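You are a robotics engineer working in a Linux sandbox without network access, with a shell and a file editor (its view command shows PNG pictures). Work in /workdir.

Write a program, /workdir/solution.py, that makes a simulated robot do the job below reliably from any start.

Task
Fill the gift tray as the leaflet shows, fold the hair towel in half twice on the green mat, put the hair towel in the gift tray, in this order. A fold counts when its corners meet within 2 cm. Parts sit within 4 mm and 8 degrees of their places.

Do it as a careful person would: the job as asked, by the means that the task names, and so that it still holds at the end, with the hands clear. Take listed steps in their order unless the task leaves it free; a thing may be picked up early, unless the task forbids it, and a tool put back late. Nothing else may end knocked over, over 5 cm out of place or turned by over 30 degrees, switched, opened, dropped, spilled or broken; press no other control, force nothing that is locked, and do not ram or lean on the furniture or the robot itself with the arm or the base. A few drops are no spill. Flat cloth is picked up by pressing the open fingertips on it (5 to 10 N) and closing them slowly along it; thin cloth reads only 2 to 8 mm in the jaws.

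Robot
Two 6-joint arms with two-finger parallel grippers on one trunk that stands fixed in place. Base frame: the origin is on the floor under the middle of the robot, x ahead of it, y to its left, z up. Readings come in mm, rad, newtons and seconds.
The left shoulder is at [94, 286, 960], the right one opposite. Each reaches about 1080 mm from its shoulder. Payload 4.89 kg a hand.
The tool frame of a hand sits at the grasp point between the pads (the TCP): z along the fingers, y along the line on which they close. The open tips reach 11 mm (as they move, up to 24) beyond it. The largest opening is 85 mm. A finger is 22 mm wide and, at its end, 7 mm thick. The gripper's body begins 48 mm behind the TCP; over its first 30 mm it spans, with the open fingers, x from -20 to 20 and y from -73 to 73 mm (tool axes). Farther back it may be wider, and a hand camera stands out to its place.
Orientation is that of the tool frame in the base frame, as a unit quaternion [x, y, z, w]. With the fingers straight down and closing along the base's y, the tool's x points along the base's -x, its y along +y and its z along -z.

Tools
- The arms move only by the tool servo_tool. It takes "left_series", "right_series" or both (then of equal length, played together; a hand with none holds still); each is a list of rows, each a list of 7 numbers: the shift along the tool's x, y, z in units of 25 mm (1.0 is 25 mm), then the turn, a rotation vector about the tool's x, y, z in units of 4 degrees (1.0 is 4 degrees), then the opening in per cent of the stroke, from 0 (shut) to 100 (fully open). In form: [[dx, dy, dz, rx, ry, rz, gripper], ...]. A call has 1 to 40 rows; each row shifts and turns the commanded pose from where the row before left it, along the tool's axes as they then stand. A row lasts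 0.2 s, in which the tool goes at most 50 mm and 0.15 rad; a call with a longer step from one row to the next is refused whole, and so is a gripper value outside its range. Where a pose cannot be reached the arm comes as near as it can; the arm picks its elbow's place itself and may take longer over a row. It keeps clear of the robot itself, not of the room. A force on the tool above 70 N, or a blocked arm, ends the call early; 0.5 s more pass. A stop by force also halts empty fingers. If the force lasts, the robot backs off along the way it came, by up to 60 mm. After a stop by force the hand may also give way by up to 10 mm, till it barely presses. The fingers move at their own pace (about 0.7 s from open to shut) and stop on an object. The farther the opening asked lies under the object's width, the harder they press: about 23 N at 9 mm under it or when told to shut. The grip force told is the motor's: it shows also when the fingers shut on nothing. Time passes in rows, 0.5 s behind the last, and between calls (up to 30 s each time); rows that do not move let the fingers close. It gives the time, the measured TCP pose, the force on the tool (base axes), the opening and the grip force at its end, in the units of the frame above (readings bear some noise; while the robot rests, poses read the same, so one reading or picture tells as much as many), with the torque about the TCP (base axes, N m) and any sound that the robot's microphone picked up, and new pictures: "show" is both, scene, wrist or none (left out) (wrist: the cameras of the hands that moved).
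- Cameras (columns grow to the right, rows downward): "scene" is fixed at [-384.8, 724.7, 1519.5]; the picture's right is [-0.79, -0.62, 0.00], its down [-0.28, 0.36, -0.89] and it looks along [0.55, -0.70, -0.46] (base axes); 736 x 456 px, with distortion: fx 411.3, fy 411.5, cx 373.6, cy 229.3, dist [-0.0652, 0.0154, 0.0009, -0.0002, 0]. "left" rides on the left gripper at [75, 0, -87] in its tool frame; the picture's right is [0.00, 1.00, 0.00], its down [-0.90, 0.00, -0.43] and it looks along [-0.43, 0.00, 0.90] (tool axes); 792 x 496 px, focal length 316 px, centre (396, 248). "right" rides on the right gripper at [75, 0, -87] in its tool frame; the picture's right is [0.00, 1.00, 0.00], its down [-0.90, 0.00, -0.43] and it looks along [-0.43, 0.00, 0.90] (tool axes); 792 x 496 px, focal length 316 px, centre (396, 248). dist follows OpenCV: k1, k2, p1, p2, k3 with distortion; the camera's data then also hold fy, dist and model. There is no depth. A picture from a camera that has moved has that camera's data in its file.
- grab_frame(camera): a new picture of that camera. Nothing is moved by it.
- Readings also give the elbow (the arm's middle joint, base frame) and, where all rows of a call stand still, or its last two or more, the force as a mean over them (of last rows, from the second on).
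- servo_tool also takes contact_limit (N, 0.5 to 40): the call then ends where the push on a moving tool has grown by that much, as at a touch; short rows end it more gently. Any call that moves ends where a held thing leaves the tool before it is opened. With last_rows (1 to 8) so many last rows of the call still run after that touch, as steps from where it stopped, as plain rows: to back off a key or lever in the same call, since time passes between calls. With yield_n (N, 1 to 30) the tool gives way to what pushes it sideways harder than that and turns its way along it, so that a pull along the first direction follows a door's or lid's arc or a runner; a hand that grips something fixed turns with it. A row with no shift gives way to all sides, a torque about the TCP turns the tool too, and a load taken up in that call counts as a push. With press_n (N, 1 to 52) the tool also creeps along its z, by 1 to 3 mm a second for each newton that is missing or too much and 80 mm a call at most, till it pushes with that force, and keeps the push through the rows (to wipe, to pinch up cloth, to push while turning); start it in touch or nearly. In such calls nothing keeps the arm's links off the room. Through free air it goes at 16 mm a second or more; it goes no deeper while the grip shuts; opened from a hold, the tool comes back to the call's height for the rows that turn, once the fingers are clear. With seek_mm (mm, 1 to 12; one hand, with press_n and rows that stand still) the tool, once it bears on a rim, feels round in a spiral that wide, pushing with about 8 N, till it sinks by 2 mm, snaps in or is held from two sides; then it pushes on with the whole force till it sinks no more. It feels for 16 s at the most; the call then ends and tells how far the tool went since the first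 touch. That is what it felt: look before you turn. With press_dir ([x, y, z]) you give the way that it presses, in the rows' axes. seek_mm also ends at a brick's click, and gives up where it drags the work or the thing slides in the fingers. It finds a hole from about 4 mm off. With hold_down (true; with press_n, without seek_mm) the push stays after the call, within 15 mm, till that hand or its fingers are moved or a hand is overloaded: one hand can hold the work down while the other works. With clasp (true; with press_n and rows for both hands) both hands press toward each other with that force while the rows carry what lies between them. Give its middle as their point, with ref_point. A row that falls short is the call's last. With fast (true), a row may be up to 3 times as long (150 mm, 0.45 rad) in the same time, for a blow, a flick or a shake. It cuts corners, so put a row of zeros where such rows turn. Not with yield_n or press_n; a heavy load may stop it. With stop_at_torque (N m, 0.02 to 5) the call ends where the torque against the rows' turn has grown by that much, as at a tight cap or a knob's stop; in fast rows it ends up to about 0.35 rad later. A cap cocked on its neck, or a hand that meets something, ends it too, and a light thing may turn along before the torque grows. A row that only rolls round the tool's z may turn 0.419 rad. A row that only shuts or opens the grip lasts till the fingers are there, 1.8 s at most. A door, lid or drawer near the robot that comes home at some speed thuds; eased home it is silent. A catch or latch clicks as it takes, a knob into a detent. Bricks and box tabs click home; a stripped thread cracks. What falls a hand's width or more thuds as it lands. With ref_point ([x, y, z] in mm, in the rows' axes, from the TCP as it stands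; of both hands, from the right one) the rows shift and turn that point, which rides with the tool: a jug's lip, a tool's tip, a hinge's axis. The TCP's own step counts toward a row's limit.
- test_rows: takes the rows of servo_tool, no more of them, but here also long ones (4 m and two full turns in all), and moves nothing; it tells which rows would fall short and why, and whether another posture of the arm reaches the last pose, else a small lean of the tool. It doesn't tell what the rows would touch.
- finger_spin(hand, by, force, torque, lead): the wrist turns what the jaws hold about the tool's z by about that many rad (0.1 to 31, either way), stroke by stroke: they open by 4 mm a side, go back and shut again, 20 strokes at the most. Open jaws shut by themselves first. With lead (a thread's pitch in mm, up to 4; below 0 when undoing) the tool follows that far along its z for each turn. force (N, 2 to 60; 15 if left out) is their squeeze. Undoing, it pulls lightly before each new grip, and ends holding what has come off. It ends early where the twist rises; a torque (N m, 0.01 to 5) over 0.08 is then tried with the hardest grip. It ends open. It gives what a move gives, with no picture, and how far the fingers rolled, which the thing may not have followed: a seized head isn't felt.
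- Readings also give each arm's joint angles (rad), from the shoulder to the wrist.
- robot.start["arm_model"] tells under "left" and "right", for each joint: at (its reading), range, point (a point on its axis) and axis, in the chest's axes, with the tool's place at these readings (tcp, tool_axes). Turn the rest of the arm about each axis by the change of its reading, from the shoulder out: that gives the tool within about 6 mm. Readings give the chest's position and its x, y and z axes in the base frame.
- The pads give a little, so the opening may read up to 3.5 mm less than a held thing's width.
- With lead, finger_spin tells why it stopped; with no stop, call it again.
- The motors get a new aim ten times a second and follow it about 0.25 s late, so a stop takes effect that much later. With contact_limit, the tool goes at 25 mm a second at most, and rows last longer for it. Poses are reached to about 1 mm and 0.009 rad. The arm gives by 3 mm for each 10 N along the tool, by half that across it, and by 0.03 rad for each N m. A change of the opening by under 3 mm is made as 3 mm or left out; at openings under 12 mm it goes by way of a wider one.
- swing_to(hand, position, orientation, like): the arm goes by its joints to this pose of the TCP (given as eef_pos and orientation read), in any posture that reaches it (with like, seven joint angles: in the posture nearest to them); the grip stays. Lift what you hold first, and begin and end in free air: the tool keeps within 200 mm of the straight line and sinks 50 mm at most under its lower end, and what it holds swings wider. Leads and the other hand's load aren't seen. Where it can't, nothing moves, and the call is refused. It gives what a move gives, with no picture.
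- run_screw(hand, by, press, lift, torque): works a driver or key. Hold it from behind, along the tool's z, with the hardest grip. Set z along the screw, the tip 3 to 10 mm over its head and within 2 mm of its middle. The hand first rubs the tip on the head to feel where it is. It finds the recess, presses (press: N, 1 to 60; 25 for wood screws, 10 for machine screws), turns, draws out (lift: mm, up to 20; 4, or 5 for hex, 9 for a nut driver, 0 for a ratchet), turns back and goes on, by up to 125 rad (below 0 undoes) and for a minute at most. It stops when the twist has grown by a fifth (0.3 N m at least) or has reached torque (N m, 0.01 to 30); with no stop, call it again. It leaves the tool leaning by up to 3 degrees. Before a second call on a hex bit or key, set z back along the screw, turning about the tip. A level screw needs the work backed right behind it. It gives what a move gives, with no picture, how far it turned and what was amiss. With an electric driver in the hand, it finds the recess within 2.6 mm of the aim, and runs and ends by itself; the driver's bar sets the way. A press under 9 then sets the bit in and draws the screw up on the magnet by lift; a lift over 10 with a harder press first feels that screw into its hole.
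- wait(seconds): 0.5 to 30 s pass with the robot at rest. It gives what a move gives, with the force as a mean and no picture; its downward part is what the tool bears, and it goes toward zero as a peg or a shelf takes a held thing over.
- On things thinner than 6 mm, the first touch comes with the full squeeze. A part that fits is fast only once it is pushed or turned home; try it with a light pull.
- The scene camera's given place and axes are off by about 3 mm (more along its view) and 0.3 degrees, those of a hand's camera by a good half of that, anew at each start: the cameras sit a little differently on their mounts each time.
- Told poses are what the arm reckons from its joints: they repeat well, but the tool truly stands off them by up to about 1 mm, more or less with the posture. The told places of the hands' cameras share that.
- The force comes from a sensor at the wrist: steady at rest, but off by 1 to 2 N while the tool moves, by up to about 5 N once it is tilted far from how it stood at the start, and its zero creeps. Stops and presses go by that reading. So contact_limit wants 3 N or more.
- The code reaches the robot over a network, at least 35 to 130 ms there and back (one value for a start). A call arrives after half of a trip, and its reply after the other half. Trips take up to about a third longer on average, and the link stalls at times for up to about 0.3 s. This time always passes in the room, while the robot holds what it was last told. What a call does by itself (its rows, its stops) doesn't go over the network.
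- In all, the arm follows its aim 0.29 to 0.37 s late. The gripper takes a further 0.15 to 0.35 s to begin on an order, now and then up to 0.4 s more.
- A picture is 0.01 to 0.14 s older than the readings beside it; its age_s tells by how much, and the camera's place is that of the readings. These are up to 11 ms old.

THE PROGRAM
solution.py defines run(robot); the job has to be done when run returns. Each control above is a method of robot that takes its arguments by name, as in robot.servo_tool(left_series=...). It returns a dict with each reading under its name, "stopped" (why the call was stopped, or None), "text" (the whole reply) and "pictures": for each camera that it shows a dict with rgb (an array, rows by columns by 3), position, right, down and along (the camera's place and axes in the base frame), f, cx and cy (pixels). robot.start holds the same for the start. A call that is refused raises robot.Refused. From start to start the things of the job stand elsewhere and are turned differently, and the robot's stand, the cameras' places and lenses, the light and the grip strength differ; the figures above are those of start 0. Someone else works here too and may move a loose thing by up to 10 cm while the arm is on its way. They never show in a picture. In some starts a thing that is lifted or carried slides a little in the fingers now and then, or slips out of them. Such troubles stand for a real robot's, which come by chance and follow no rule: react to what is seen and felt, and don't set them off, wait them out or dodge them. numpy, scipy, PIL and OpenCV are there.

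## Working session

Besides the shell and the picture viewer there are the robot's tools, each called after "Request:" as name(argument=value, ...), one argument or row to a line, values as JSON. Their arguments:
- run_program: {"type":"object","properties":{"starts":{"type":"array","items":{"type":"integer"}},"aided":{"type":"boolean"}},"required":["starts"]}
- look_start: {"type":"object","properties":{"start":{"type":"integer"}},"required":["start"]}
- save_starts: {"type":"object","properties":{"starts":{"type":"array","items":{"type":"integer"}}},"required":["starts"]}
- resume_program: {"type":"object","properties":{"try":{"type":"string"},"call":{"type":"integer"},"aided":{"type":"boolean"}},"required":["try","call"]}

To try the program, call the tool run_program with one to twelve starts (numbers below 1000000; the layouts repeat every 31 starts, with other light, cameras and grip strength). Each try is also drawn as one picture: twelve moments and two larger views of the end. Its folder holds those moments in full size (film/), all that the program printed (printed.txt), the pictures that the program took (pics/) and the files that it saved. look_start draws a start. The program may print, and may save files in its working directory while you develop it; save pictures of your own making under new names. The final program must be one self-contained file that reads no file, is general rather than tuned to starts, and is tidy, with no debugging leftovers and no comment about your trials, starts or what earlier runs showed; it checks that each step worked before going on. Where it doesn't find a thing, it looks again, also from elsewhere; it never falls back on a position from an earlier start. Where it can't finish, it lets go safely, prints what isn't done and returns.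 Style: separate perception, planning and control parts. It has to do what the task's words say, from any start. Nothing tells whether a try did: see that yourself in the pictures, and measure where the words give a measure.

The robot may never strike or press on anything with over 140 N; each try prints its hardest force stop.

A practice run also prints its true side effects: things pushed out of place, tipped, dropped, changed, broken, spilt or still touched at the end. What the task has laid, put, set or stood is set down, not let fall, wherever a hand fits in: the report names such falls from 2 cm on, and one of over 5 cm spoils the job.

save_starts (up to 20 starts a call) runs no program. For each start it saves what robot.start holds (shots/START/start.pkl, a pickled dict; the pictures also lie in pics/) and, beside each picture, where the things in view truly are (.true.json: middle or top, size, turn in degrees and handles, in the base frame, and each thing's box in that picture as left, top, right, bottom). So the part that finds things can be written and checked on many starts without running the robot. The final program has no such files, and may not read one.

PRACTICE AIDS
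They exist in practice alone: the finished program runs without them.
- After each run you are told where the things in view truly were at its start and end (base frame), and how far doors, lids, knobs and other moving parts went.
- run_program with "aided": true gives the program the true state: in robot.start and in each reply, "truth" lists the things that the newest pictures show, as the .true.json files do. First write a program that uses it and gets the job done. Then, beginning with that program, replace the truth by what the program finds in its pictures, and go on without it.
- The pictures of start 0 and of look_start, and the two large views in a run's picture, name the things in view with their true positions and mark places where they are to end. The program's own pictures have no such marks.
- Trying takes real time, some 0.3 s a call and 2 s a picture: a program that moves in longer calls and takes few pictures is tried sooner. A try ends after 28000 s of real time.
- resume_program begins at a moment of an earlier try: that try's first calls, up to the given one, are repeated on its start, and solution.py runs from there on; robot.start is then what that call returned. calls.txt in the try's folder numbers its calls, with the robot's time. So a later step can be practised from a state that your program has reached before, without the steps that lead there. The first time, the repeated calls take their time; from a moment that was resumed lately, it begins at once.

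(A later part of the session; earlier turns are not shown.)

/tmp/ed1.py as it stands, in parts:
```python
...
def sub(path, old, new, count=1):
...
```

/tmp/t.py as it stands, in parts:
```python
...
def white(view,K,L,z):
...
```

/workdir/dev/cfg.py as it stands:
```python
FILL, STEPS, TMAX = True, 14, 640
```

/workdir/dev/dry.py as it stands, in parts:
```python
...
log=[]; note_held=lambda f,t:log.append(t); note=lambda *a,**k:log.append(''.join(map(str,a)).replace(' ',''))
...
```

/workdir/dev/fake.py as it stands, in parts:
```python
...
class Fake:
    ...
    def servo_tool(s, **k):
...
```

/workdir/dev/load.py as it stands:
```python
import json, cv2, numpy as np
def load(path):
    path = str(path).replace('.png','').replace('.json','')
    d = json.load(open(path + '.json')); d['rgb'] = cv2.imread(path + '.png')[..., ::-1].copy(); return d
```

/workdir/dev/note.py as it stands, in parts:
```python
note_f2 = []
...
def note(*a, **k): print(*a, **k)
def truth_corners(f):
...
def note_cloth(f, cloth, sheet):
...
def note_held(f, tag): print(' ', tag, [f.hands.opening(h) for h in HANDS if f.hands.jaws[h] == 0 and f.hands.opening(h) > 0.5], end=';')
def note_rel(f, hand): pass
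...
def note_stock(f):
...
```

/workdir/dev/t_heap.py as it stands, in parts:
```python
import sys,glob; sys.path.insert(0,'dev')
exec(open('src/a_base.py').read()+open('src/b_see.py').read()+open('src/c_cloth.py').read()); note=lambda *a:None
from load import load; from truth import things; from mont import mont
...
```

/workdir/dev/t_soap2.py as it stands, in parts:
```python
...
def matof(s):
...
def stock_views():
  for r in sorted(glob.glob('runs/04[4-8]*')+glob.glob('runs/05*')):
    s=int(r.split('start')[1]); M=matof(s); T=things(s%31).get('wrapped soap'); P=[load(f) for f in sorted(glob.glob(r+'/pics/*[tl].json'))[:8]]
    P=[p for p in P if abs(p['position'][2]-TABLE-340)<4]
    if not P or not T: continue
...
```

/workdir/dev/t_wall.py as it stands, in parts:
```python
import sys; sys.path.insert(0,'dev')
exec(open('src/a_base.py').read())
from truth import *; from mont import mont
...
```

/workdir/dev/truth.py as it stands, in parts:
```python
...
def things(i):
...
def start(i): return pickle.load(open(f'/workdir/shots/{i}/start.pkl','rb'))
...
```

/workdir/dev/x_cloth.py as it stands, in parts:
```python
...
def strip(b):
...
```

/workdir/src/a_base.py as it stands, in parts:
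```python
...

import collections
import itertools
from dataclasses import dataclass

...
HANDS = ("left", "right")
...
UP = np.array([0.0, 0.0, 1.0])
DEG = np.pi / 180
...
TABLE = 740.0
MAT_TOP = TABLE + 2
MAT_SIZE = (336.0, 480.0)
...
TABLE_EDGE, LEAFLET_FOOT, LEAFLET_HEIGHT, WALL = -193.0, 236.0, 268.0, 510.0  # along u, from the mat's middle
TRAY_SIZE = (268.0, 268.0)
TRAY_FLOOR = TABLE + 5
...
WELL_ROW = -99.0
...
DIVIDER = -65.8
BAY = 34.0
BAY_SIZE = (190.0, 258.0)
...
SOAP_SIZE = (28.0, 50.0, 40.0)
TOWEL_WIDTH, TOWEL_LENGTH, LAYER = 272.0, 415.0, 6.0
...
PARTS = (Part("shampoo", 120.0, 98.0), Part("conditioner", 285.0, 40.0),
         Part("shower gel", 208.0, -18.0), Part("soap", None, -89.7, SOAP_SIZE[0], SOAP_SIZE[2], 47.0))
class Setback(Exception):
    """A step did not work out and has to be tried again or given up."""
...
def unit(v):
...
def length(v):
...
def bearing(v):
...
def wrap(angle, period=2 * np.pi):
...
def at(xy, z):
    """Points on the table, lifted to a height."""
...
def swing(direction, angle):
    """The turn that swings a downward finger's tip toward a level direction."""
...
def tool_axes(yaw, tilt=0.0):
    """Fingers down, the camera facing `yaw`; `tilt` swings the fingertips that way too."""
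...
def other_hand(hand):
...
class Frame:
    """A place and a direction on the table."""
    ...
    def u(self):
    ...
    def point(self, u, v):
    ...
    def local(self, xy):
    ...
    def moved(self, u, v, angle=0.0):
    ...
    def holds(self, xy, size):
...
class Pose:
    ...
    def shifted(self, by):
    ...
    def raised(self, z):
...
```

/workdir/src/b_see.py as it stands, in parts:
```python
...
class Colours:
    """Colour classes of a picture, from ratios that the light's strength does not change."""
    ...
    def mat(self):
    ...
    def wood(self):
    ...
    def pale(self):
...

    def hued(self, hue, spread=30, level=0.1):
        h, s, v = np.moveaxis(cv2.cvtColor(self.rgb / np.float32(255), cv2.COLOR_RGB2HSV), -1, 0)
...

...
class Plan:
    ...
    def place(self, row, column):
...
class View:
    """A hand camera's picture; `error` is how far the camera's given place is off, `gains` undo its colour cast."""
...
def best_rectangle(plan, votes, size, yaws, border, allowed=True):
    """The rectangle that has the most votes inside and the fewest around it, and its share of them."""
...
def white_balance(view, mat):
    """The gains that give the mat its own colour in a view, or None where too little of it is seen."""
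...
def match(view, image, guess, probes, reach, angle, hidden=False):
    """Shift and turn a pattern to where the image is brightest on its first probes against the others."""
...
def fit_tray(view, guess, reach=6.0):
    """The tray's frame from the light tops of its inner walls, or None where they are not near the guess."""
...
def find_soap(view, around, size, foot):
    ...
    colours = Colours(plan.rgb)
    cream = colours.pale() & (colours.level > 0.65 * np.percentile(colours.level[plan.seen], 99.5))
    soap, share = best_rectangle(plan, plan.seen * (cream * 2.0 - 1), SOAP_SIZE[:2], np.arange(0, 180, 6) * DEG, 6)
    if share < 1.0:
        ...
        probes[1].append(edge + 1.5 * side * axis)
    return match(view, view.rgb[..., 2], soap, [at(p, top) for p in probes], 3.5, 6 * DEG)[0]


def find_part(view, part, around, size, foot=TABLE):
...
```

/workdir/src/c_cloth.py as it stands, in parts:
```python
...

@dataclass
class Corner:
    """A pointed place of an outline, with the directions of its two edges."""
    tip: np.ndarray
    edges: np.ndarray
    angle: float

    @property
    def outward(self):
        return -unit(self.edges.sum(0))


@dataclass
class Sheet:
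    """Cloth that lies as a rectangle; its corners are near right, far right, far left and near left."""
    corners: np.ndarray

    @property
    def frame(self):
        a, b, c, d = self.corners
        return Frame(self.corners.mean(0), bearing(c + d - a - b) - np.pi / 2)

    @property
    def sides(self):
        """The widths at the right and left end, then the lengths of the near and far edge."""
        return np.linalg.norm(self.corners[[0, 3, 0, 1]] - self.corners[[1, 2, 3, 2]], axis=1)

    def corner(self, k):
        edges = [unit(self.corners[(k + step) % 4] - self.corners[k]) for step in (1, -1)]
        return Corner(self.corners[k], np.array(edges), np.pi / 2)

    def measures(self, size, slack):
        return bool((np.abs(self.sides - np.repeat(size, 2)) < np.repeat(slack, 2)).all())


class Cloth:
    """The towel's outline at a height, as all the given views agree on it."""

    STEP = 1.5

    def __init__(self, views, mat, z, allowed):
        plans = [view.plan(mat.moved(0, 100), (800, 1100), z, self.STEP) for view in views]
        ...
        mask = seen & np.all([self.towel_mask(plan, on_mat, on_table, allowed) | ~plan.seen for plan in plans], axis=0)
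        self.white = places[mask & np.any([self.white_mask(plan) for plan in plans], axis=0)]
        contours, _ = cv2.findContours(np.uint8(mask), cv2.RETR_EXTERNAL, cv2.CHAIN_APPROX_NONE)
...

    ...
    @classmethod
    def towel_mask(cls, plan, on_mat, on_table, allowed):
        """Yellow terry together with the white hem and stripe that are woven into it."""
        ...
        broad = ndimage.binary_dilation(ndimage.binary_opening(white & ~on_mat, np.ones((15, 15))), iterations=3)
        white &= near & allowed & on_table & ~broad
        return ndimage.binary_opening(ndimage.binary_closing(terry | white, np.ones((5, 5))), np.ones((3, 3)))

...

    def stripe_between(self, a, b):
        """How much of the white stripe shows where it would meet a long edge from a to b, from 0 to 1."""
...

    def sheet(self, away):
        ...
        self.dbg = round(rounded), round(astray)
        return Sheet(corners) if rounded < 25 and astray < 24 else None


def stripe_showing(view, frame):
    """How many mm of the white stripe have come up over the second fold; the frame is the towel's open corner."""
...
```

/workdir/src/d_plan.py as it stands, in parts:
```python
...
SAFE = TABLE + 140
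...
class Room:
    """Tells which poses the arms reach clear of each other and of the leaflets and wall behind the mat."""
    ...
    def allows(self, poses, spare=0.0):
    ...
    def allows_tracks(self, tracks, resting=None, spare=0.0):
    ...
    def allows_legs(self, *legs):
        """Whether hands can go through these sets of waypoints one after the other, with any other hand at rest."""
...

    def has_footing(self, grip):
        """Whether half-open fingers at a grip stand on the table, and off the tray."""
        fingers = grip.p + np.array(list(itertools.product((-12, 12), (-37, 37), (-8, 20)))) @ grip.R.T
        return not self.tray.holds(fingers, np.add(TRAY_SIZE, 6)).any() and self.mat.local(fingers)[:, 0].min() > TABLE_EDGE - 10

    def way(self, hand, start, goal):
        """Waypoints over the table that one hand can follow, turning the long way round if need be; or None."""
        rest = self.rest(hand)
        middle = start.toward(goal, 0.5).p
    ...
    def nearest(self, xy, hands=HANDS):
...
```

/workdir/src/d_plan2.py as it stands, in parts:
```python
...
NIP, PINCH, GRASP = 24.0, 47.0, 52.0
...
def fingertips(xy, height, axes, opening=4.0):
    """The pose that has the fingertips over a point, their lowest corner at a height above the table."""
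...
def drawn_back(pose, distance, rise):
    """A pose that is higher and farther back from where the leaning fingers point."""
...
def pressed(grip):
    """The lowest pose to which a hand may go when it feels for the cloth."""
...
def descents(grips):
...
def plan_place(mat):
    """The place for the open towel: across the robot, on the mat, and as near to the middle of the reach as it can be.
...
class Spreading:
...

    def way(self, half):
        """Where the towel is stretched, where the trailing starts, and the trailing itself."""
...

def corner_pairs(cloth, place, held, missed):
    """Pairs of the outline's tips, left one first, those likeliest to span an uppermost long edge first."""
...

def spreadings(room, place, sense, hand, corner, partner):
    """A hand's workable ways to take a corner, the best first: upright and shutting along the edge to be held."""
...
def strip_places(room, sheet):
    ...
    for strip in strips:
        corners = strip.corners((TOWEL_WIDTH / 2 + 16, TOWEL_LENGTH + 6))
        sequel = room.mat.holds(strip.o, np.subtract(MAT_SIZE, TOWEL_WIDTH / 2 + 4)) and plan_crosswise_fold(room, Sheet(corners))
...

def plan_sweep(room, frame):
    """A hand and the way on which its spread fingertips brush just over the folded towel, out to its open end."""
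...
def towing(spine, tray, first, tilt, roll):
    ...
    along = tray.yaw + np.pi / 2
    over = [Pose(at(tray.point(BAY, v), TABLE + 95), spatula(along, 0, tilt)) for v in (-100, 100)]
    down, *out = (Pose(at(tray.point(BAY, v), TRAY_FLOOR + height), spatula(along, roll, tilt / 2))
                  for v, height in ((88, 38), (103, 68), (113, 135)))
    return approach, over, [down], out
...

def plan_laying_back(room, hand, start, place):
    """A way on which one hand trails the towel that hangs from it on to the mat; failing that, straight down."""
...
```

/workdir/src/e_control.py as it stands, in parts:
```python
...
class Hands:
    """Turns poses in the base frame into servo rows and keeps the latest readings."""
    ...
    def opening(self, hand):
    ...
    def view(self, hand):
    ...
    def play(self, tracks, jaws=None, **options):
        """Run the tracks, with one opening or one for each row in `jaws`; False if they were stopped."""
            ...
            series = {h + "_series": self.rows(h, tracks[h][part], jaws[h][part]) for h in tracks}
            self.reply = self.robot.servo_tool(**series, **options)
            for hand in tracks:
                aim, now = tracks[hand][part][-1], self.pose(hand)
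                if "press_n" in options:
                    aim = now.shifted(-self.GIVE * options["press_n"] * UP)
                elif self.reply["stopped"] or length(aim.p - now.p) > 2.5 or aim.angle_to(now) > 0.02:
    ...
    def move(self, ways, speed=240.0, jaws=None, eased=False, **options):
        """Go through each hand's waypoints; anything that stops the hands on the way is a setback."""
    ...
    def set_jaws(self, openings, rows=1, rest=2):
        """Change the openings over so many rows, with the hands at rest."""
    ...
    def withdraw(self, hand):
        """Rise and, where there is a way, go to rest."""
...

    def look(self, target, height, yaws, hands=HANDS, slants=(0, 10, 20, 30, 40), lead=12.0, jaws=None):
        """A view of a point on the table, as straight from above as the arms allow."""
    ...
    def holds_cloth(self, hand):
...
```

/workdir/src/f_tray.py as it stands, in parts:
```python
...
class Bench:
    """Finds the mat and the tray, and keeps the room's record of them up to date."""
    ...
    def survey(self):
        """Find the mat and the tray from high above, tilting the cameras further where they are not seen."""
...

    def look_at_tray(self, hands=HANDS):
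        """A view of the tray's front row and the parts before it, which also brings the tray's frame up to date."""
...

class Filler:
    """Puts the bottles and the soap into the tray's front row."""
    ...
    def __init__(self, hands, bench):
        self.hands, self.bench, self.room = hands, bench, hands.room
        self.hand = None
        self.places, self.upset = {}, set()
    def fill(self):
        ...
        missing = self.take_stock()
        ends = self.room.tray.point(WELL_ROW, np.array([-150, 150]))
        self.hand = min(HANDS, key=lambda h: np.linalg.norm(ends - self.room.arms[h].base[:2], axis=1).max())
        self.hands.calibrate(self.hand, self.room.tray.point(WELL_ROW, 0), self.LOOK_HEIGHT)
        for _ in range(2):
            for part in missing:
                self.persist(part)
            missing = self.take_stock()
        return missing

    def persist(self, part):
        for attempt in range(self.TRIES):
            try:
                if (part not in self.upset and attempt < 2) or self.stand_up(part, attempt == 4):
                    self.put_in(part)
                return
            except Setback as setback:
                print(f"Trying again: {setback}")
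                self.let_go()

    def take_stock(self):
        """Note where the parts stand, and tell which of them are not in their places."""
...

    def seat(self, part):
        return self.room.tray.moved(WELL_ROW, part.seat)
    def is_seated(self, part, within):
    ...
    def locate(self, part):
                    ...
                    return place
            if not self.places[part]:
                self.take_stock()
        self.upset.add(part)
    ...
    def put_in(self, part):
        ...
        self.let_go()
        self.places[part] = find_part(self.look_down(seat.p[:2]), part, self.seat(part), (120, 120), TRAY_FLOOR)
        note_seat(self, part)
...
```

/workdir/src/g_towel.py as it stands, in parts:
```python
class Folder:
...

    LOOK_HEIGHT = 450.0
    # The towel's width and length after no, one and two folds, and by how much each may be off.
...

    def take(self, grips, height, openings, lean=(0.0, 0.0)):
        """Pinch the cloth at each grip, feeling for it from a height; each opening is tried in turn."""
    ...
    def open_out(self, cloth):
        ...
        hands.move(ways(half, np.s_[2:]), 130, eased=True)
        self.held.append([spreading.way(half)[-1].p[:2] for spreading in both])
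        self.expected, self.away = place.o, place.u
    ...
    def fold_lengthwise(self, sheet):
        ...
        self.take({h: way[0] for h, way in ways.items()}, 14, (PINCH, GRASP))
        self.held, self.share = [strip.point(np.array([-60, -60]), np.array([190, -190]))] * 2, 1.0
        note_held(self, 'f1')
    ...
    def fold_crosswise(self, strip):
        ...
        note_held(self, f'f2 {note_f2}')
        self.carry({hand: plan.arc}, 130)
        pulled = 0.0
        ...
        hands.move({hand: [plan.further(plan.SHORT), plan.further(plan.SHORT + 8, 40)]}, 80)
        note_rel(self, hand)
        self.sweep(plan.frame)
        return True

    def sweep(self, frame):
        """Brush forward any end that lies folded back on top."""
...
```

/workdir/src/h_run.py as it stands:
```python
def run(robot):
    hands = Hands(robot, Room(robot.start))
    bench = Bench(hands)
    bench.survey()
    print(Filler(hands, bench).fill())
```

View /workdir/view/a.png

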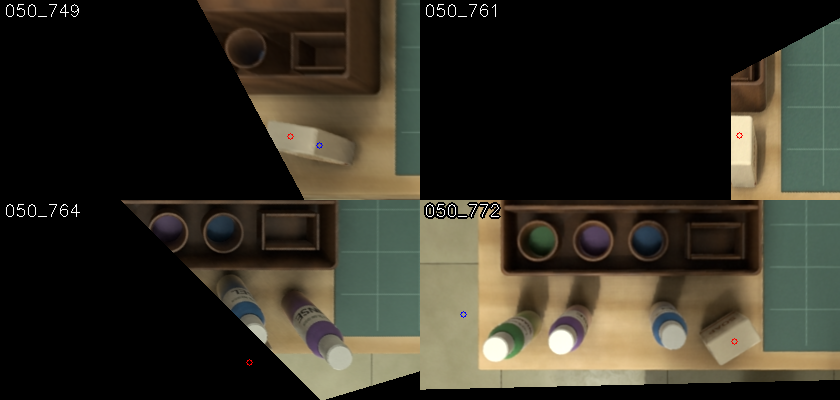

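```bash
cd /workdir; cat > dev/t_soap4.py <<'E'
import sys; sys.path.insert(0,'dev')
from t_soap2 import *
from mont import mont
old=find_soap
def new(view, around, size, foot):
    top = foot + SOAP_SIZE[2]
    plan = view.plan(around, size, top, 1.5)
    colours = Colours(plan.rgb)
    cream = colours.pale() & (colours.yellow > 0.1) & (colours.red + colours.yellow < 0.34)
    best=(None,0)
    for frac in FR:
        m=cream & (colours.level > frac * np.percentile(colours.level[plan.seen], 99.5))
        r = best_rectangle(plan, plan.seen * (m * 2.0 - 1), SOAP_SIZE[:2], np.arange(0, 180, 6) * DEG, 6)
        if r[1]>best[1]: best=r
    soap,share=best
    if share < 1.0:
        return None,share
    probes = [[], []]
    for axis, side, sh in itertools.product(np.eye(2), (-1, 1), np.linspace(-0.4, 0.4, 10)):
        edge = (side * axis / 2 + sh * axis[::-1]) * SOAP_SIZE[:2]
        probes[0].append(edge - 1.5 * side * axis)
        probes[1].append(edge + 1.5 * side * axis)
    return match(view, view.rgb[..., 2]**2/(view.rgb[...,0]+4), soap, [at(p, top) for p in probes], 3.5, 6 * DEG)[0],share
FR=eval(sys.argv[1])
for r in sorted(glob.glob('runs/044*')+glob.glob('runs/047*')+glob.glob('runs/05*')):
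    s=int(r.split('start')[1]); M=matof(s); T=things(s%31).get('wrapped soap')
    if not T: continue
    xy=np.array(T['centre'][:2]); yaw=T['yaw']*DEG; P=[load(f) for f in sorted(glob.glob(r+'/pics/*[tl].json'))[2:30]]
    st=[p for p in P if abs(p['position'][2]-TABLE-340)<2][:1]; lo=[p for p in P if abs(p['position'][2]-TABLE-255)<2 and length(np.array(p['position'][:2])-xy)<20][:1]
    if not st: continue
    g=white_balance(View(st[0],0),M); out=r[5:].replace('start','')
    for p,F,size in [(st[0],M.moved(55+WELL_ROW,390),(360,560))]+[(p,Frame(xy,0),(240,240)) for p in lo]:
        v=View(p,0,0,g); a=old(v,F,size,TABLE); b,sh=new(v,F,size,TABLE); e=lambda f:f and (round(length(f.o-xy),1),round(wrap(f.yaw-yaw,np.pi/2)/DEG))
        out+=f' | {e(a)} {e(b)} {sh:.2f}'
    print(out)
E
python3 dev/t_soap4.py "(0.45,0.65)"
```

```text
044_700 | (2.0, 0) (2.0, 0) 1.58 | (1.8, -1) (1.8, 0) 1.58
044_701 | (2.5, 0) (2.5, 0) 1.59 | (2.0, 1) (2.0, 1) 1.62
044_702 | (2.8, 2) (2.9, 2) 1.20 | (2.6, 0) (2.6, 1) 1.61
044_703 | (1.7, 0) (1.7, 0) 1.64 | (4.3, 2) (4.5, 1) 1.63
044_704 | (3.7, 0) (3.8, 0) 1.59 | (3.7, 0) (3.5, 0) 1.60
044_705 | (0.4, 0) (0.2, 0) 1.61 | (1.4, 0) (1.4, 0) 1.63
047_708 | (0.6, 0) (0.6, 0) 1.61
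047_709 | (3.0, -1) (2.9, -1) 1.62
047_710 | (2.1, 0) (2.0, 0) 1.60
047_711 | (2.3, 0) (2.3, -1) 1.58
047_713 | (2.0, 0) (1.9, 0) 1.60
047_714 | (2.9, 0) (2.9, 0) 1.61
047_716 | (3.1, 1) (3.0, 1) 1.62
047_733 | (2.2, -1) (2.3, 0) 1.21
050_744 | (2.2, -1) (2.2, 0) 1.58 | (1.4, -1) (1.4, 0) 1.64
050_747 | (2.4, 0) (2.3, 0) 1.59 | (2.2, 0) (2.2, 0) 1.61
050_748 | (3.8, 0) (4.1, -1) 1.59 | (0.9, 1) (0.5, 0) 1.60
050_749 | (0.7, -1) (0.8, 0) 1.57 | (2.0, 0) (2.1, 0) 1.57
050_751 | (1.9, 0) (1.7, 1) 1.62 | (1.6, 1) (1.5, 1) 1.60
050_752 | (0.7, -1) (1.1, 0) 1.61 | (1.2, 0) (1.2, -1) 1.66
050_753 | (2.8, -1) (2.8, -1) 1.58 | (2.9, 0) (2.9, -1) 1.60
050_756 | (1.5, 0) (1.5, 0) 1.57 | (1.0, 1) (0.9, 0) 1.56
050_758 | (2.6, -1) (2.7, 0) 1.61 | (1.1, 0) (1.1, 0) 1.63
050_761 | (2.4, 0) (2.4, 0) 1.60 | (1.9, -1) (1.9, -1) 1.64
050_764 | None None 0.97 | (1.7, 1) (1.7, 1) 1.59
050_772 | (272.5, -32) (1.4, 0) 1.56
```

```bash
cd /workdir; python3 dev/t_soap4.py "(0.5,)" | awk '{print $1,$5,$6,$7,$11,$12,$13}' | paste - - | head -20; cat >> dev/t_soap4.py <<'E'
print('seated')
for r in sorted(glob.glob('runs/044*')+glob.glob('runs/05*')):
    s=int(r.split('start')[1]); M=matof(s); xy=M.point(55+WELL_ROW,390+PARTS[3].seat); P=[load(f) for f in sorted(glob.glob(r+'/pics/*[tl].json'))[2:45]]
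    st=[p for p in P if abs(p['position'][2]-TABLE-340)<2]; lo=[p for p in P if abs(p['position'][2]-TABLE-255)<2 and length(np.array(p['position'][:2])-xy)<12]
    if len(st)<2: continue
    g=white_balance(View(st[0],0),M); out=r[5:].replace('start','')
    for p,F,size in [(st[1],M.moved(55+WELL_ROW,390),(360,560))]+[(p,Frame(xy,M.yaw),(120,120)) for p in lo[-2:]]:
        v=View(p,44,0,g); a=old(v,F,size,TRAY_FLOOR); b,sh=new(v,F,size,TRAY_FLOOR); e=lambda f:f and round(length(f.o-xy),1)
        out+=f' | {e(a)} {e(b)} {sh:.2f}'
    print(out)
E
python3 dev/t_soap4.py "(0.5,)" | sed -n '/seated/,$p'
```

```text
044_700 (2.0, 0) 1.58 (1.8, 0) 1.58	044_701 (2.5, 0) 1.59 (2.0, 1) 1.62
044_702 (2.9, 2) 1.18 (2.6, 1) 1.57	044_703 (1.7, 0) 1.64 (4.5, 1) 1.64
044_704 (3.8, 0) 1.61 (3.5, 0) 1.60	044_705 (0.2, 0) 1.61 (1.4, 0) 1.63
047_708 (0.6, 0) 1.61   	047_709 (2.9, -1) 1.62   
047_710 (2.0, 0) 1.59   	047_711 (2.3, -1) 1.58   
047_713 (1.9, 0) 1.60   	047_714 (2.9, 0) 1.60   
047_716 (3.0, 1) 1.62   	047_733 (2.3, 0) 1.20   
050_744 (2.2, 0) 1.58 (1.4, 0) 1.64	050_747 (2.3, 0) 1.59 (2.2, 0) 1.61
050_748 (4.1, -1) 1.59 (0.5, 0) 1.59	050_749 (0.8, 0) 1.57 (2.1, 0) 1.57
050_751 (1.7, 1) 1.62 (1.5, 1) 1.60	050_752 (1.1, 0) 1.61 (1.2, -1) 1.66
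050_753 (2.8, -1) 1.58 (2.9, -1) 1.60	050_756 (1.5, 0) 1.57 (0.9, 0) 1.56
050_758 (2.7, 0) 1.60 (1.1, 0) 1.63	050_761 (2.4, 0) 1.60 (1.9, -1) 1.64
050_764 -10) 1.00 | 1) 1.59 	050_772 (1.4, 0) 1.56   
seated
050_744 | 5.9 6.1 1.68 | None None 0.20 | 5.0 5.0 1.67
050_747 | 4.1 4.1 1.70 | None None 0.16 | 3.4 3.4 1.70
050_748 | 1.8 1.8 1.67 | None None 0.26 | 3.4 3.4 1.66
050_749 | 2.4 2.6 1.71 | None None 0.26 | 4.3 4.2 1.62
050_751 | 78.3 78.2 1.58 | None None 0.26 | 2.4 2.3 1.65
050_752 | 90.6 90.6 1.57 | None None 0.25
050_753 | 4.0 4.3 1.65 | None None 0.26 | 4.0 4.0 1.60
050_756 | 1.3 1.3 1.66 | None None 0.26 | 3.5 3.5 1.62
050_758 | 2.0 2.2 1.63 | None None 0.24 | 1.5 1.5 1.67
050_761 | 97.4 97.4 1.57 | None None 0.24 | 3.4 3.4 1.61
050_764 | 132.7 132.5 1.06 | None None 0.24 | 3.7 3.9 1.65
050_772 | 264.1 101.2 1.49 | 2.3 2.3 1.65 | 2.3 2.3 1.66
```

```bash
cd /workdir; grep -h -o 'TRAY.*' runs/050*/printed.txt; rm -f view/a.png; python3 dev/t_close.py -c 4 -s 0.6 3 '050*'
```

```text
TRAY S 18 [[74, -64], [78, -77], [74, -64], [71, -60]]
TRAY S 35 [[-695, -62], [-678, -76], [-702, -65], [-711, -64]]
TRAY S 21 [[80, -56], [83, -69], [80, -57], [78, -49]]
TRAY S 19 [[63, -62], [66, -70], [64, -62], [67, -51]]
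TRAY S 14 [[55, -61], [59, -65], [57, -67], [55, -53]]
TRAY S 19 [[86, -47], [91, -63], [89, -51], [86, -45]]
TRAY S 11 [[-11, 51], [-4, 56], [-4, 54], [-15, 56]]
TRAY S 19 [[68, -61], [75, -72], [65, -66], [60, -60]]
```

View /workdir/view/a.png

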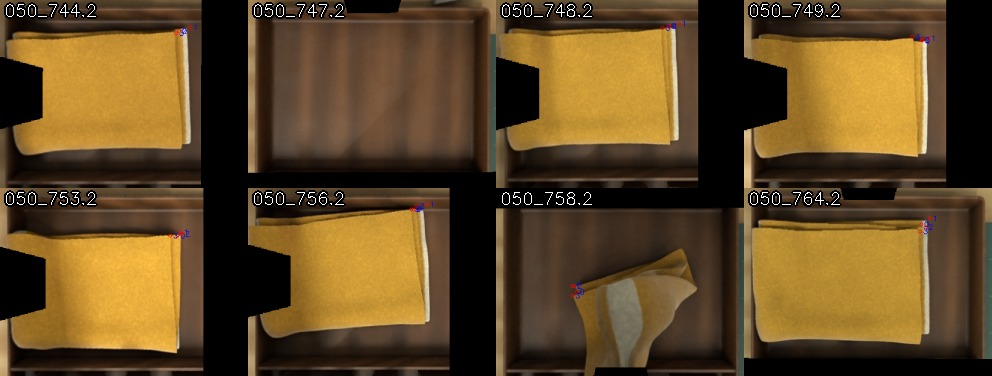

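```bash
cd /workdir; cp -r src src_v2; cat > /tmp/ed2.py <<'E'
exec(open('/tmp/ed1.py').read().split("P='src")[0])
def between(path, a, b, new):
    s = open(path).read(); i = s.index(a); j = s.index(b, i) if b else len(s)
    open(path, 'w').write(s[:i] + new + s[j:])
P='src/b_see.py'
sub(P, '''    cream = colours.pale() & (colours.level > 0.65 * np.percentile(colours.level[plan.seen], 99.5))
''', '''    cream = colours.cream() & (colours.level > 0.5 * np.percentile(colours.level[plan.seen], 99.5))
''')
sub(P, '''    return match(view, view.rgb[..., 2], soap, [at(p, top) for p in probes], 3.5, 6 * DEG)[0]''',
 '''    paleness = view.rgb[..., 2] ** 2 / (view.rgb[..., 0] + 4)
    return match(view, paleness, soap, [at(p, top) for p in probes], 3.5, 6 * DEG)[0]''')
sub(P, '''    def hued(self''', '''    def cream(self):
        return self.pale() & (self.yellow > 0.1) & (self.red + self.yellow < 0.34)

    def hued(self''')

P='src/c_cloth.py'
between(P, '    def __init__(self, views, mat, z, allowed):', '        self.white =', '''    def __init__(self, views, mat, tray):
        plans = [view.plan(mat.moved(0, 100), (800, 1100), MAT_TOP + 4, self.STEP) for view in views]
        places = plans[0].places()
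        back = mat.local(places)[..., 0]
        on_mat, on_tray = mat.holds(places, np.array(MAT_SIZE) - 24), tray.holds(places, np.add(TRAY_SIZE, 10))
        free = (back > TABLE_EDGE + 3) & (back < LEAFLET_FOOT) & ~(on_tray & (tray.local(places)[..., 0] < DIVIDER))
        seen = np.any([plan.seen for plan in plans], axis=0)
        mask = seen & np.all([self.towel_mask(plan, on_mat, on_tray, free) | ~plan.seen for plan in plans], axis=0)
        self.on_tray = (mask & on_tray).sum() * self.STEP ** 2 > 2500
''')
between(P, '    def towel_mask(cls', '        near = ', '''    def towel_mask(cls, plan, on_mat, on_tray, free):
        """Yellow terry together with the white hem and stripe, which are looked for where nothing else is white."""
        colours = Colours(plan.rgb)
        terry = colours.terry() | (on_mat & colours.wood() & (colours.yellow > 0.35))
        terry &= ~on_tray | (colours.yellow - colours.red > 0.45)
        terry = ndimage.binary_opening(terry & plan.seen, iterations=2)
''')
sub(P, 'white &= near & allowed & on_table & ~broad', 'white &= near & free & ~broad')
sub(P, '''    def stripe_between(''', '''    def inner_spots(self):
        """Places on the cloth: just inside its corners, the sharpest first, and then anywhere, the deepest first."""
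        outline = np.float32(self.outline)
        grid = self.centre + np.array(list(itertools.product(range(-240, 241, 30), repeat=2)))
        depths = np.array([cv2.pointPolygonTest(outline, xy, True) for xy in grid.tolist()])
        tips = sorted(self.tips(), key=lambda corner: corner.angle)
        return ([corner.tip - inset * corner.outward for inset in (36, 56) for corner in tips]
                + [grid[k] for k in np.argsort(-depths)[:12] if depths[k] > 15])

    def stripe_between(''')
sub(P, '''    corners: np.ndarray

    @property
    def frame''', '''    corners: np.ndarray
    rounded: float = 0.0  # how far the outline stays from the corner that it fills least

    @property
    def frame''')
between(P, '    def measures(self', 'class Cloth', '''    def measures(self, size, slack):
        return bool((np.abs(self.sides - np.repeat(size, 2)) < np.repeat(slack, 2)).all())


''')
sub(P, 'return Sheet(corners) if', 'return Sheet(corners, rounded) if')
between(P, 'def stripe_showing', None, '''def stripe_showing(view, spine):
    """How many mm of the white stripe have come up over the second fold, which runs along a frame's u."""
    plan = view.plan(spine, (64, 90), MAT_TOP + 18, 0.4)
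    colours = Colours(plan.rgb)
    terry = plan.seen & colours.terry()
    red = np.median(np.append(plan.rgb[terry, 0], 255))
    beside = (ndimage.distance_transform_edt(~terry) * plan.step < 10) & (colours.red > -0.1) & plan.seen
    width = float(np.percentile((np.clip((plan.rgb[..., 2] / red - 0.7) / 0.15, 0, 1) * beside).sum(1), 80) * plan.step)
    note(f' w{width:.1f}', end='')
    return width


def corner_spread(view, corner, z):
    """How far apart the layers end at a corner, from the dark lines along their edges."""
    step, gaps = 0.5, []
    for along, inward in (corner.edges, corner.edges[::-1]):
        patch, strength = Frame(corner.tip + 45 * along + 42 * inward, bearing(inward) - np.pi / 2), 0.0
        for slant in np.arange(-12, 13, 2) * DEG:
            plan = view.plan(patch.moved(0, 0, slant), (50, 110), z, step)
            level = np.log(plan.rgb[..., 0] + 4)
            lines = ndimage.gaussian_filter(level, (3, 4)) - ndimage.gaussian_filter(level, (3, 0.8))
            strength = np.maximum(strength, np.percentile(lines * plan.seen, 35, axis=0))
        peaks = np.flatnonzero((strength == ndimage.maximum_filter1d(strength, 13)) & (strength > 0.02))
        outer = peaks[(strength[peaks] > 0.4 * strength.max()) & (peaks * step < 26)]
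        gaps.append((peaks[-1] - outer[0]) * step if len(outer) else 0.0)
    note(f' e{gaps[0]:.0f},{gaps[1]:.0f}', end='')
    return length(gaps)


''')

P='src/d_plan.py'
between(P, '    def has_footing', '    def way(', '''    def has_footing(self, grip):
        """Whether half-open fingers at a grip stand on the table off the tray, or within the tray's bay."""
        fingers = grip.p + np.array(list(itertools.product((-12, 12), (-37, 37), (-8, 20)))) @ grip.R.T
        if self.tray.holds(fingers, np.add(TRAY_SIZE, 6)).any():
            return self.tray.moved(BAY, 0).holds(fingers, np.subtract(BAY_SIZE, 24)).all()
        return self.mat.local(fingers)[:, 0].min() > TABLE_EDGE - 10

''')

P='src/d_plan2.py'
between(P, 'def corner_pairs', 'def spreadings', '''def times_held(xy, held):
    """In how many rounds on end the corner at a place was held; `held` pairs the last round's places with counts."""
    return max((times for place, times in held if length(place - xy) < 90), default=0)


def corner_pairs(cloth, place, held, missed):
    """Pairs of the outline's tips, left one first, those likeliest to span an uppermost long edge first."""
    def doubt(pair):
        left, right = (corner.tip for corner in pair)
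        span = abs(length(left - right) - TOWEL_LENGTH) + 100 * (abs(length(left - right) - TOWEL_WIDTH) < 25)
        blunt = sum(max(corner.angle / DEG - 105, 0) for corner in pair)
        misses = sum(length(tip - xy) < 50 for tip in (left, right) for xy in missed)
        striped = max(cloth.stripe_between(left, right) - 0.4, 0) / 0.6
        times = times_held(left, held), times_held(right, held)
        stale = all(times) * (200 - 150 * striped) + np.interp(times, (1, 2, 3), (0, 150, 400)).sum()
        return span + 2.5 * blunt + 100 * misses - 90 * striped + stale

    pairs = itertools.combinations(sorted(cloth.tips(), key=lambda corner: -place.local(corner.tip)[1]), 2)
    return sorted(((left, right) for left, right in pairs if length(left.tip - right.tip) > 150), key=doubt)


''')
sub(P, '''        corners = strip.corners((TOWEL_WIDTH / 2 + 16, TOWEL_LENGTH + 6))''', '''        corners = strip.moved(4, -4).corners((TOWEL_WIDTH / 2 + 16, TOWEL_LENGTH + 14))''')
between(P, '@dataclass\nclass Carry', 'def plan_sweep', '''@dataclass
class Carry:
    """A hand's way to carry the strip's left end over to the right one, whose outer corner is the frame's."""
    hand: str
    frame: Frame
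    span: float
    about: float
    first: float  # degrees that the fingers lean across the strip at the start,
    last: float  # and at the end
    roll: float  # degrees that they lean the way they go, to reach the right end

    SHORT, PULLS = 100.0, range(4, 45, 4)

    @property
    def awkward(self):
        return abs(self.first) + abs(self.last - self.first) + self.roll / 3

    @property
    def grip(self):
        return self.pose(self.span - 38.5, 11, GRASP, 0.0)

    def pose(self, v, height, opening=10.0, share=1.0):
        """The fingertips so far from the right end, after a share of the way over."""
        frame, tilt = self.frame, self.first + share * (self.last - self.first)
        axes = (swing(-frame.v, np.interp(v, (0, 200), (self.roll, 0)) * DEG)
                @ swing(frame.u, tilt * DEG) @ tool_axes(frame.yaw + self.about))
        return fingertips(frame.point(-34 + 3 * share, v), height, axes, opening)

    def arc(self, further=0.0):
        angles = np.linspace(0, np.pi, 13)[1:]
        return [self.pose(np.interp(share, (0, 1), (self.span - 38.5, self.SHORT)) - further, 11 + 23 * share + rise, share=share)
                for share, rise in zip((1 - np.cos(angles)) / 2, 90 * np.sin(angles))]

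    def hop(self, further):
        """The arc's last part over again, that much further on; pulled along low, the whole towel would slide."""
        return self.arc(further)[-4:]

    def away(self):
        return [self.pose(v, height, 50) for v, height in ((0, 34), (-8, 74), (-8, 134))]


def plan_crosswise_fold(room, strip):
    """The least awkward way to carry one end of the strip over to the other, or None."""
    left, right = strip.corners[2], strip.corners[1]
    frame = Frame(right, bearing(left - right) - np.pi / 2)
    options = itertools.product(room.nearest(strip.frame.o), (0, np.pi), (0, 12, -12, 22, 32), (0, 12, 22, 32), (0, 12, 24, 34, 42))
    for carry in sorted((Carry(hand, frame, length(left - right), *rest) for hand, *rest in options), key=lambda c: c.awkward):
        hand, way = carry.hand, carry.arc() + carry.hop(Carry.PULLS[-1]) + carry.away()
        if (room.has_footing(carry.grip) and room.allows_tracks({hand: [pressed(carry.grip), *carry.away()]})
                and room.allows_legs(descents({hand: carry.grip}), {hand: way})):
            note_f2[:] = [hand[0], carry.first, carry.last, carry.roll, round(carry.about)]
            return carry
    return None


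''')
sub(P, 'for v in (-100, 100)]', 'for v in (-100, 82)]')
sub(P, '((88, 38), (103, 68), (113, 135))', '((64, 38), (82, 66), (95, 135))')
between(P, 'def plan_laying_back', None, '''def plan_trailing(room, hand, start, place):
    """A way on which one hand lifts the towel till it hangs free and then trails it on to a place; or None."""
    onward, facing = unit(place.o - start.p[:2]), bearing(-start.R[:, 0])
    lines = [place.point(u, v) - place.o for u, v in itertools.product((0, 100, -100), (190, -190, 0)) if u or v]
    lines.sort(key=lambda line: -length(line) - line @ onward)
    for line, height, lean, turned in itertools.product(lines, (420, 300), (0, 20, 35, 50), (0, 45, -45, 90, -90, 180)):
        axes = swing(room.outward(hand, place.o), lean * DEG) @ tool_axes(facing + turned * DEG)
        above = [start.raised(max(start.p[2], SAFE)), Pose(at(start.p[:2] - 60 * room.outward(hand, start.p[:2]), TABLE + height), axes)]
        way = [*above, fingertips(place.o - 0.8 * line, height, axes), fingertips(place.o + line, 25, axes)]
        if room.allows({hand: way[-1]}, room.SPARE) and room.allows_legs({hand: way}):
            return way
    return None


def plan_fetching(room, cloth, place, missed):
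    """A hand and a grip, at a corner if it can be, from which it can trail the towel on to a place."""
    spots = sorted(cloth.inner_spots(), key=lambda spot: sum(length(spot - xy) < 40 for xy in missed))
    for spot, lean, turned in itertools.product(spots, (0, 15, 30), (0, 90, -90, 45, -45)):
        for hand in room.nearest((spot + place.o) / 2):
            grip = fingertips(spot, 2, swing(room.outward(hand, spot), lean * DEG) @ tool_axes(place.yaw + turned * DEG), PINCH)
            if room.has_footing(grip) and room.allows_legs(descents({hand: grip})) and plan_trailing(room, hand, grip, place):
                return hand, grip
    raise Setback("the towel is out of reach")


''')

P='src/e_control.py'
sub(P, '''            self.reply = self.robot.servo_tool(**series, **options)
''', '''            try:
                self.reply = self.robot.servo_tool(**series, **options)
            except self.robot.Refused as refusal:
                raise Setback(str(refusal)) from refusal
''')

P='src/f_tray.py'
between(P, '    def look_at_tray', 'class Filler', '''    def look_at_tray(self, turns=0):
        """A view of the tray's front row and the parts before it, which also brings the tray's frame up to date."""
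        for attempt in range(3):
            tray = self.room.tray
            yaws = tray.yaw + np.roll([0, 180, 90, -90], -turns - attempt) * DEG
            view = self.hands.look(tray.point(WELL_ROW - 10, 0), 340, yaws)
            tray = fit_tray(view, tray, 18.0)
            if tray:
                self.room.tray = tray
                return view
            self.survey()
        raise Setback("the tray is not to be seen")


''')
between(P, '        self.hand = None', '    def persist', '''        ends = self.room.tray.point(WELL_ROW, np.array([-150, 150]))
        self.hand = min(HANDS, key=lambda h: np.linalg.norm(ends - self.room.arms[h].base[:2], axis=1).max())
        self.places, self.upset = dict.fromkeys(PARTS), set()

    def fill(self):
        """Put in each part that is not yet in its place, and tell which ones are still missing."""
        missing = self.take_stock()
        if missing:
            self.room.filled = False
            self.hands.calibrate(self.hand, self.room.tray.point(WELL_ROW, 0), self.LOOK_HEIGHT)
        for _ in range(2):
            for part in missing:
                self.persist(part)
            missing = missing and self.take_stock()
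        self.room.filled = True
        return missing

''')
between(P, '    def take_stock', '    def seat(', '''    def take_stock(self, turns=0):
        """Note where the parts stand, and tell which of them are not in their places."""
        view = self.bench.look_at_tray(turns)
        for part in PARTS:
            was_seated = self.is_seated(part, 7)
            self.places[part] = find_part(view, part, self.room.tray.moved(WELL_ROW, 0), (360, 560))
            if was_seated and not self.is_seated(part, 7):
                self.places[part] = self.find_at_seat(part) or self.places[part]
        note_stock(self)
        return [part for part in PARTS if part in self.upset or not self.is_seated(part, 7)]

    def find_at_seat(self, part):
        return find_part(self.look_down(self.seat(part).o), part, self.seat(part), (120, 120), TRAY_FLOOR)

''')
sub(P, 'self.places[part] = find_part(self.look_down(seat.p[:2]), part, self.seat(part), (120, 120), TRAY_FLOOR)', 'self.places[part] = self.find_at_seat(part)')
sub(P, '''            if not self.places[part]:
                self.take_stock()''', '''            if not self.places[part]:
                self.take_stock(attempt + 1)''')

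P='src/g_towel.py'
between(P, '    LOOK_HEIGHT = 450.0', '    def take(', '''    LOOK_HEIGHT, CLOSE_HEIGHT = 450.0, 240.0
    STEPS = 60
    # The towel's width and length after no, one and two folds, and by how much each may be off.
    SHAPES = (((TOWEL_WIDTH, TOWEL_LENGTH), (13, 24)),
              ((TOWEL_WIDTH / 2 + 5, TOWEL_LENGTH + 7), (9, 14)),
              ((TOWEL_WIDTH / 2 + 10, TOWEL_LENGTH / 2 + 8), (11, 13)))

    def __init__(self, hands, bench):
        self.hands, self.bench, self.room = hands, bench, hands.room
        self.place = plan_place(self.room.mat)
        self.watcher = self.room.nearest(self.place.o)[0]
        self.expected, self.away = self.room.mat.o, self.place.u
        self.held, self.missed = [], []
        self.share = 0.0  # of the towel's face that showed before it was last spread
        self.stage = 0  # the number of folds made; 3 once the towel is in the tray
        self.rejected = 0

    def finish(self):
        """Go on till the towel lies folded in the tray; where the steps lead nowhere, lay it out afresh."""
        corners = self.room.mat.corners(np.array(MAT_SIZE) - 120)
        spot = min(corners, key=lambda xy: length(xy - self.room.arms[self.watcher].base[:2]))
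        self.hands.calibrate(self.watcher, spot, self.LOOK_HEIGHT)
        fruitless = 0
        for _ in range(self.STEPS):
            afresh = fruitless >= 10
            try:
                note_step(self)
                if self.step(afresh):
                    return
                fruitless = 0 if afresh or self.stage else fruitless + 1
            except Setback as setback:
                print(f"Trying again: {setback}")
                fruitless = 0 if afresh else fruitless + 3
                self.lay_back()
        raise Setback("the towel did not come to lie folded in the tray")

    def step(self, afresh):
        """Do what the towel's present shape calls for; True once it lies neatly in the tray."""
        cloth = self.inspect()
        sheet = cloth.sheet(self.away)
        note_cloth(self, cloth, sheet)
        folds = next((k for k, shape in enumerate(self.SHAPES[:self.stage + 1]) if sheet and sheet.measures(*shape)), None)
        if cloth.on_tray:
            in_bay = folds == 2 and self.room.tray.moved(BAY, 0).holds(sheet.corners, np.add(BAY_SIZE, 24)).all()
            if in_bay and self.is_neat(sheet, 3):
                return True
        elif folds is not None and self.is_neat(sheet, folds):
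            if (self.fold_lengthwise, self.fold_crosswise, self.stow)[folds](sheet):
                self.stage = folds + 1
                return False
        bundled, self.stage = self.stage >= 2 and cloth.area < 0.4 * TOWEL_WIDTH * TOWEL_LENGTH, 0
        if afresh or bundled or cloth.on_tray:
            self.fetch(cloth)
        else:
            self.open_out(cloth)
        return False

    def inspect(self):
        """The towel's outline, from more than one place where a first view does not hold all of it."""
        hands, room, views, target = self.hands, self.room, [], self.expected
        sights = [room.tray.o, room.mat.point(0, -150), room.mat.point(0, 150), room.mat.o]
        for attempt, sight in enumerate(sights):
            watchers = [self.watcher] if length(target - self.place.o) < 250 else HANDS
            views.append(hands.look(target, self.LOOK_HEIGHT + 20 * attempt, [bearing(self.away), 0.0], watchers,
                                    slants=(10, 17, 24, 32, 40), lead=10.0, jaws=dict.fromkeys(HANDS, 0.0)))
            if any(hands.holds_cloth(h) for h in HANDS):
                raise Setback("the towel hangs from the fingers")
            cloth = Cloth(views, room.mat, room.tray)
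            if cloth.found and cloth.hidden.mean() < 0.01:
                break
            target = cloth.outline[cloth.hidden].mean(0) if cloth.found else sight
        if not cloth.found:
            raise Setback("the towel is not to be seen")
        self.expected = cloth.centre
        return cloth

    def look_closely(self, xy):
        return self.hands.look(xy, self.CLOSE_HEIGHT, bearing(self.away) + np.array([0, 90, -90, 180]) * DEG, lead=8.0)

    def is_neat(self, sheet, stage):
        """Whether the folds made so far are true, as seen from close above."""
        if stage == 0:
            return True
        z = (MAT_TOP + 9, MAT_TOP + 16, TRAY_FLOOR + 16)[stage - 1]
        corners = [sheet.corner(k) for k in ((1, 2) if stage == 1 else (1,))]
        spread = max(corner_spread(self.look_closely(c.tip - 40 * c.outward), c, z) + note_close(self, stage, sheet) for c in corners)
        neat = spread < (15, 19, 21)[stage - 1] + 1.0 * self.rejected and sheet.rounded < 10 + 2 * self.rejected + 4 * (stage > 1)
        if neat and stage == 2:
            spine = Frame(sheet.corners[2:].mean(0), sheet.frame.yaw).moved(25, -10)
            neat = stripe_showing(self.look_closely(sheet.frame.o), spine) + note_close(self, stage, sheet) < 8 + self.rejected
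        note('' if neat else ' REJECT', end='')
        neat = neat or LAX
        self.rejected += not neat
        return neat

''')
sub(P, '''        self.held.append([spreading.way(half)[-1].p[:2] for spreading in both])''',
 '''        self.held = [(s.way(half)[-1].p[:2], times_held(s.grip.p[:2], self.held) + 1) for s in both]''')
sub(P, '''self.held, self.share = [strip.point(np.array([-60, -60]), np.array([190, -190]))] * 2, 1.0''',
 '''self.held, self.share = [(strip.point(-60, v), 2) for v in (190, -190)], 1.0''')
between(P, "        self.carry({hand: plan.arc}, 130)", "    def sweep", '''        self.carry({hand: plan.arc()}, 130)
        pulled = 0
        while pulled < plan.PULLS[-1] and stripe_showing(hands.view(hand), plan.frame.moved(-40, 205)) < 1.1:
            pulled += plan.PULLS.step
            self.carry({hand: plan.hop(pulled)}, 100)
        note(f' pulled {pulled:.0f}', end='')
        self.expected = strip.frame.point(0, -TOWEL_LENGTH / 4)
        gone, jaws = (0, 5, 12, 18, 20), (20, 34, 46, 50, 50)
        hands.play({hand: [plan.pose(plan.SHORT - pulled - v, 34, opening) for v, opening in zip(gone, jaws)]}, {hand: jaws})
        hands.move({hand: plan.away()[:2]}, 80)
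        self.sweep(plan.frame)
        return True

''')
between(P, "            note_rel(self, hand)\n        end = hands.aim[hand]", None, '''        self.expected, self.away = tray.point(BAY, 0), tray.u
        end = hands.aim[hand]
        hands.play({hand: [end.shifted(rise * UP) for rise in (0, 2, 5, 7, 7)]}, {hand: [20, 26, 32, 32, 32]})
        hands.move({hand: ways[-1][:1]}, 50, {hand: 50})
        hands.move({hand: ways[-1][1:]}, 100)
        return True

    def fetch(self, cloth):
        """Take the towel with one hand, wherever and however it lies, and trail it on to the mat."""
        hand, grip = plan_fetching(self.room, cloth, self.place, self.missed)
        self.take({hand: grip}, 70, (NIP, PINCH))
        note_held(self, 'fetch')
        self.held, self.share = [], 0.0
        self.put_down(hand, plan_trailing(self.room, hand, grip, self.place))

    def put_down(self, hand, way):
        self.expected, self.away = self.place.o, self.place.u
        self.hands.move({hand: way}, 150, eased=True)
        self.hands.set_jaws({hand: 45})
        self.hands.move({hand: [drawn_back(self.hands.aim[hand], 20, 90)]}, 150)

    def lay_back(self):
        """After a setback: trail what is still held on to the mat, let go and rise."""
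        hands = self.hands
        for hand in sorted(HANDS, key=lambda h: (hands.holds_cloth(h), hands.aim[h].p[2])):
            with contextlib.suppress(Setback):
                if hands.holds_cloth(hand) and hands.aim[hand].p[2] > TABLE + 70 and not hands.holds_cloth(other_hand(hand)):
                    way = plan_trailing(self.room, hand, hands.aim[hand], self.place)
                    self.put_down(hand, way or [hands.aim[hand].raised(TABLE + 70)])
            with contextlib.suppress(Setback):
                hands.set_jaws({hand: max(hands.jaws[hand], 35)})
                hands.withdraw(hand)


''')
sub('src/a_base.py', 'import collections\n', 'import collections\nimport contextlib\n')
open('src/h_run.py','w').write('''def run(robot):
    hands = Hands(robot, Room(robot.start))
    bench = Bench(hands)
    missing, stowed = PARTS, False
    try:
        bench.survey()
        filler = Filler(hands, bench)
        missing = filler.fill()
        Folder(hands, bench).finish()
        stowed = True
        missing = filler.fill()
    except Setback as setback:
        print(f"Giving up: {setback}")
    hands.retire()
    undone = [f"the {part.name} is not in its place" for part in missing] + ["the towel is not folded in the tray"] * (not stowed)
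    print("Not done: " + "; ".join(undone) if undone else "Done.")
''')
sub('src/e_control.py', '''    def look(self''', '''    def retire(self):
        """Open the fingers and take both hands well away from the work."""
        for hand in sorted(HANDS, key=lambda h: -self.aim[h].p[2]):
            with contextlib.suppress(Setback):
                self.set_jaws({hand: max(self.opening(hand) + 12, 35)})
                self.withdraw(hand)

    def look(self''')
E
python3 /tmp/ed2.py
cat >> dev/note.py <<'E'
CLOSE = []
class TimeUp(Exception): pass
def note_step(f):
    if f.hands.reply['time'] > TMAX: raise TimeUp('time')
def note_close(f, stage, sheet):
    import pickle; hands = f.hands
    CLOSE.append((stage, hands.dbg['pictures'], truth_corners(f), hands.camera_error, hands.gains, {h: hands.pose(h).R for h in HANDS}, vars(f.room.mat), vars(f.room.tray), sheet.corners))
    print(f'#{len(CLOSE) - 1}', end=''); pickle.dump(CLOSE, open('close.pkl', 'wb')); return 0
E
echo "FILL, TMAX, LAX = True, 700, False" > dev/cfg.py
cat > dev/x2.py <<'E'
_run = run
def run(robot):
    if not FILL: Filler.fill = lambda s: setattr(s.room, 'filled', True) or []
    try: _run(robot)
    except TimeUp: print('TIME UP')
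E
bash dev/b.sh dev/cfg.py dev/x2.py; grep -n "folds" dev/note.py dev/dry.py | head; cat dev/fake.py
```

```text
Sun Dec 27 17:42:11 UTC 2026
dev/dry.py:59:    def folds():
dev/dry.py:68:        lambda:f.open_out(S2(W,(0,3))),lambda:f.open_out(S2(W,(1,2))),folds,lambda:back('left'),lambda:back('right')]
"""dry run without physics: python3 dev/fake.py START"""
import sys, pickle, json, runpy, numpy as np
from scipy.spatial.transform import Rotation as Rot
class Fake:
    class Refused(Exception): pass
    def __init__(s, i):
        s.start = pickle.load(open(f'shots/{i}/start.pkl', 'rb'))
        s.start['truth'] = json.load(open(f'shots/{i}/pics/000_right.true.json'))['things']; s.st = dict(s.start); s.fake = True
    def servo_tool(s, **k):
        s.st = dict(s.st)
        for h in ('left', 'right'):
            if h + '_series' not in k: continue
            p = np.array(s.st[h + '_eef_pos'], float); R = Rot.from_quat(s.st[h + '_orientation'])
            rows = k[h + '_series']; assert len(rows) <= 40
            for r in rows:
                assert np.linalg.norm(r[:3]) <= 2.001 and np.linalg.norm(r[3:6]) * 4 <= 8.6, r
                p = p + R.apply(np.array(r[:3]) * 25); R = R * Rot.from_rotvec(np.array(r[3:6]) * 4, degrees=True)
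            s.st[h + '_eef_pos'] = p; s.st[h + '_orientation'] = R.as_quat(); s.st[h + '_opening'] = max(4, rows[-1][6] * .85)
        s.st['time'] = round(s.st['time'] + len(rows) * .2 + .9, 1)
        return s.st
    def grab_frame(s, camera): return s.st
    def wait(s, seconds): return s.st
if __name__ == '__main__':
    run = runpy.run_path('solution.py')['run']
    for i in sys.argv[1:]:
        f = Fake(int(i.split(":")[0]))
        if ":" in i: f.k = int(i.split(":")[1])
        run(f)
```

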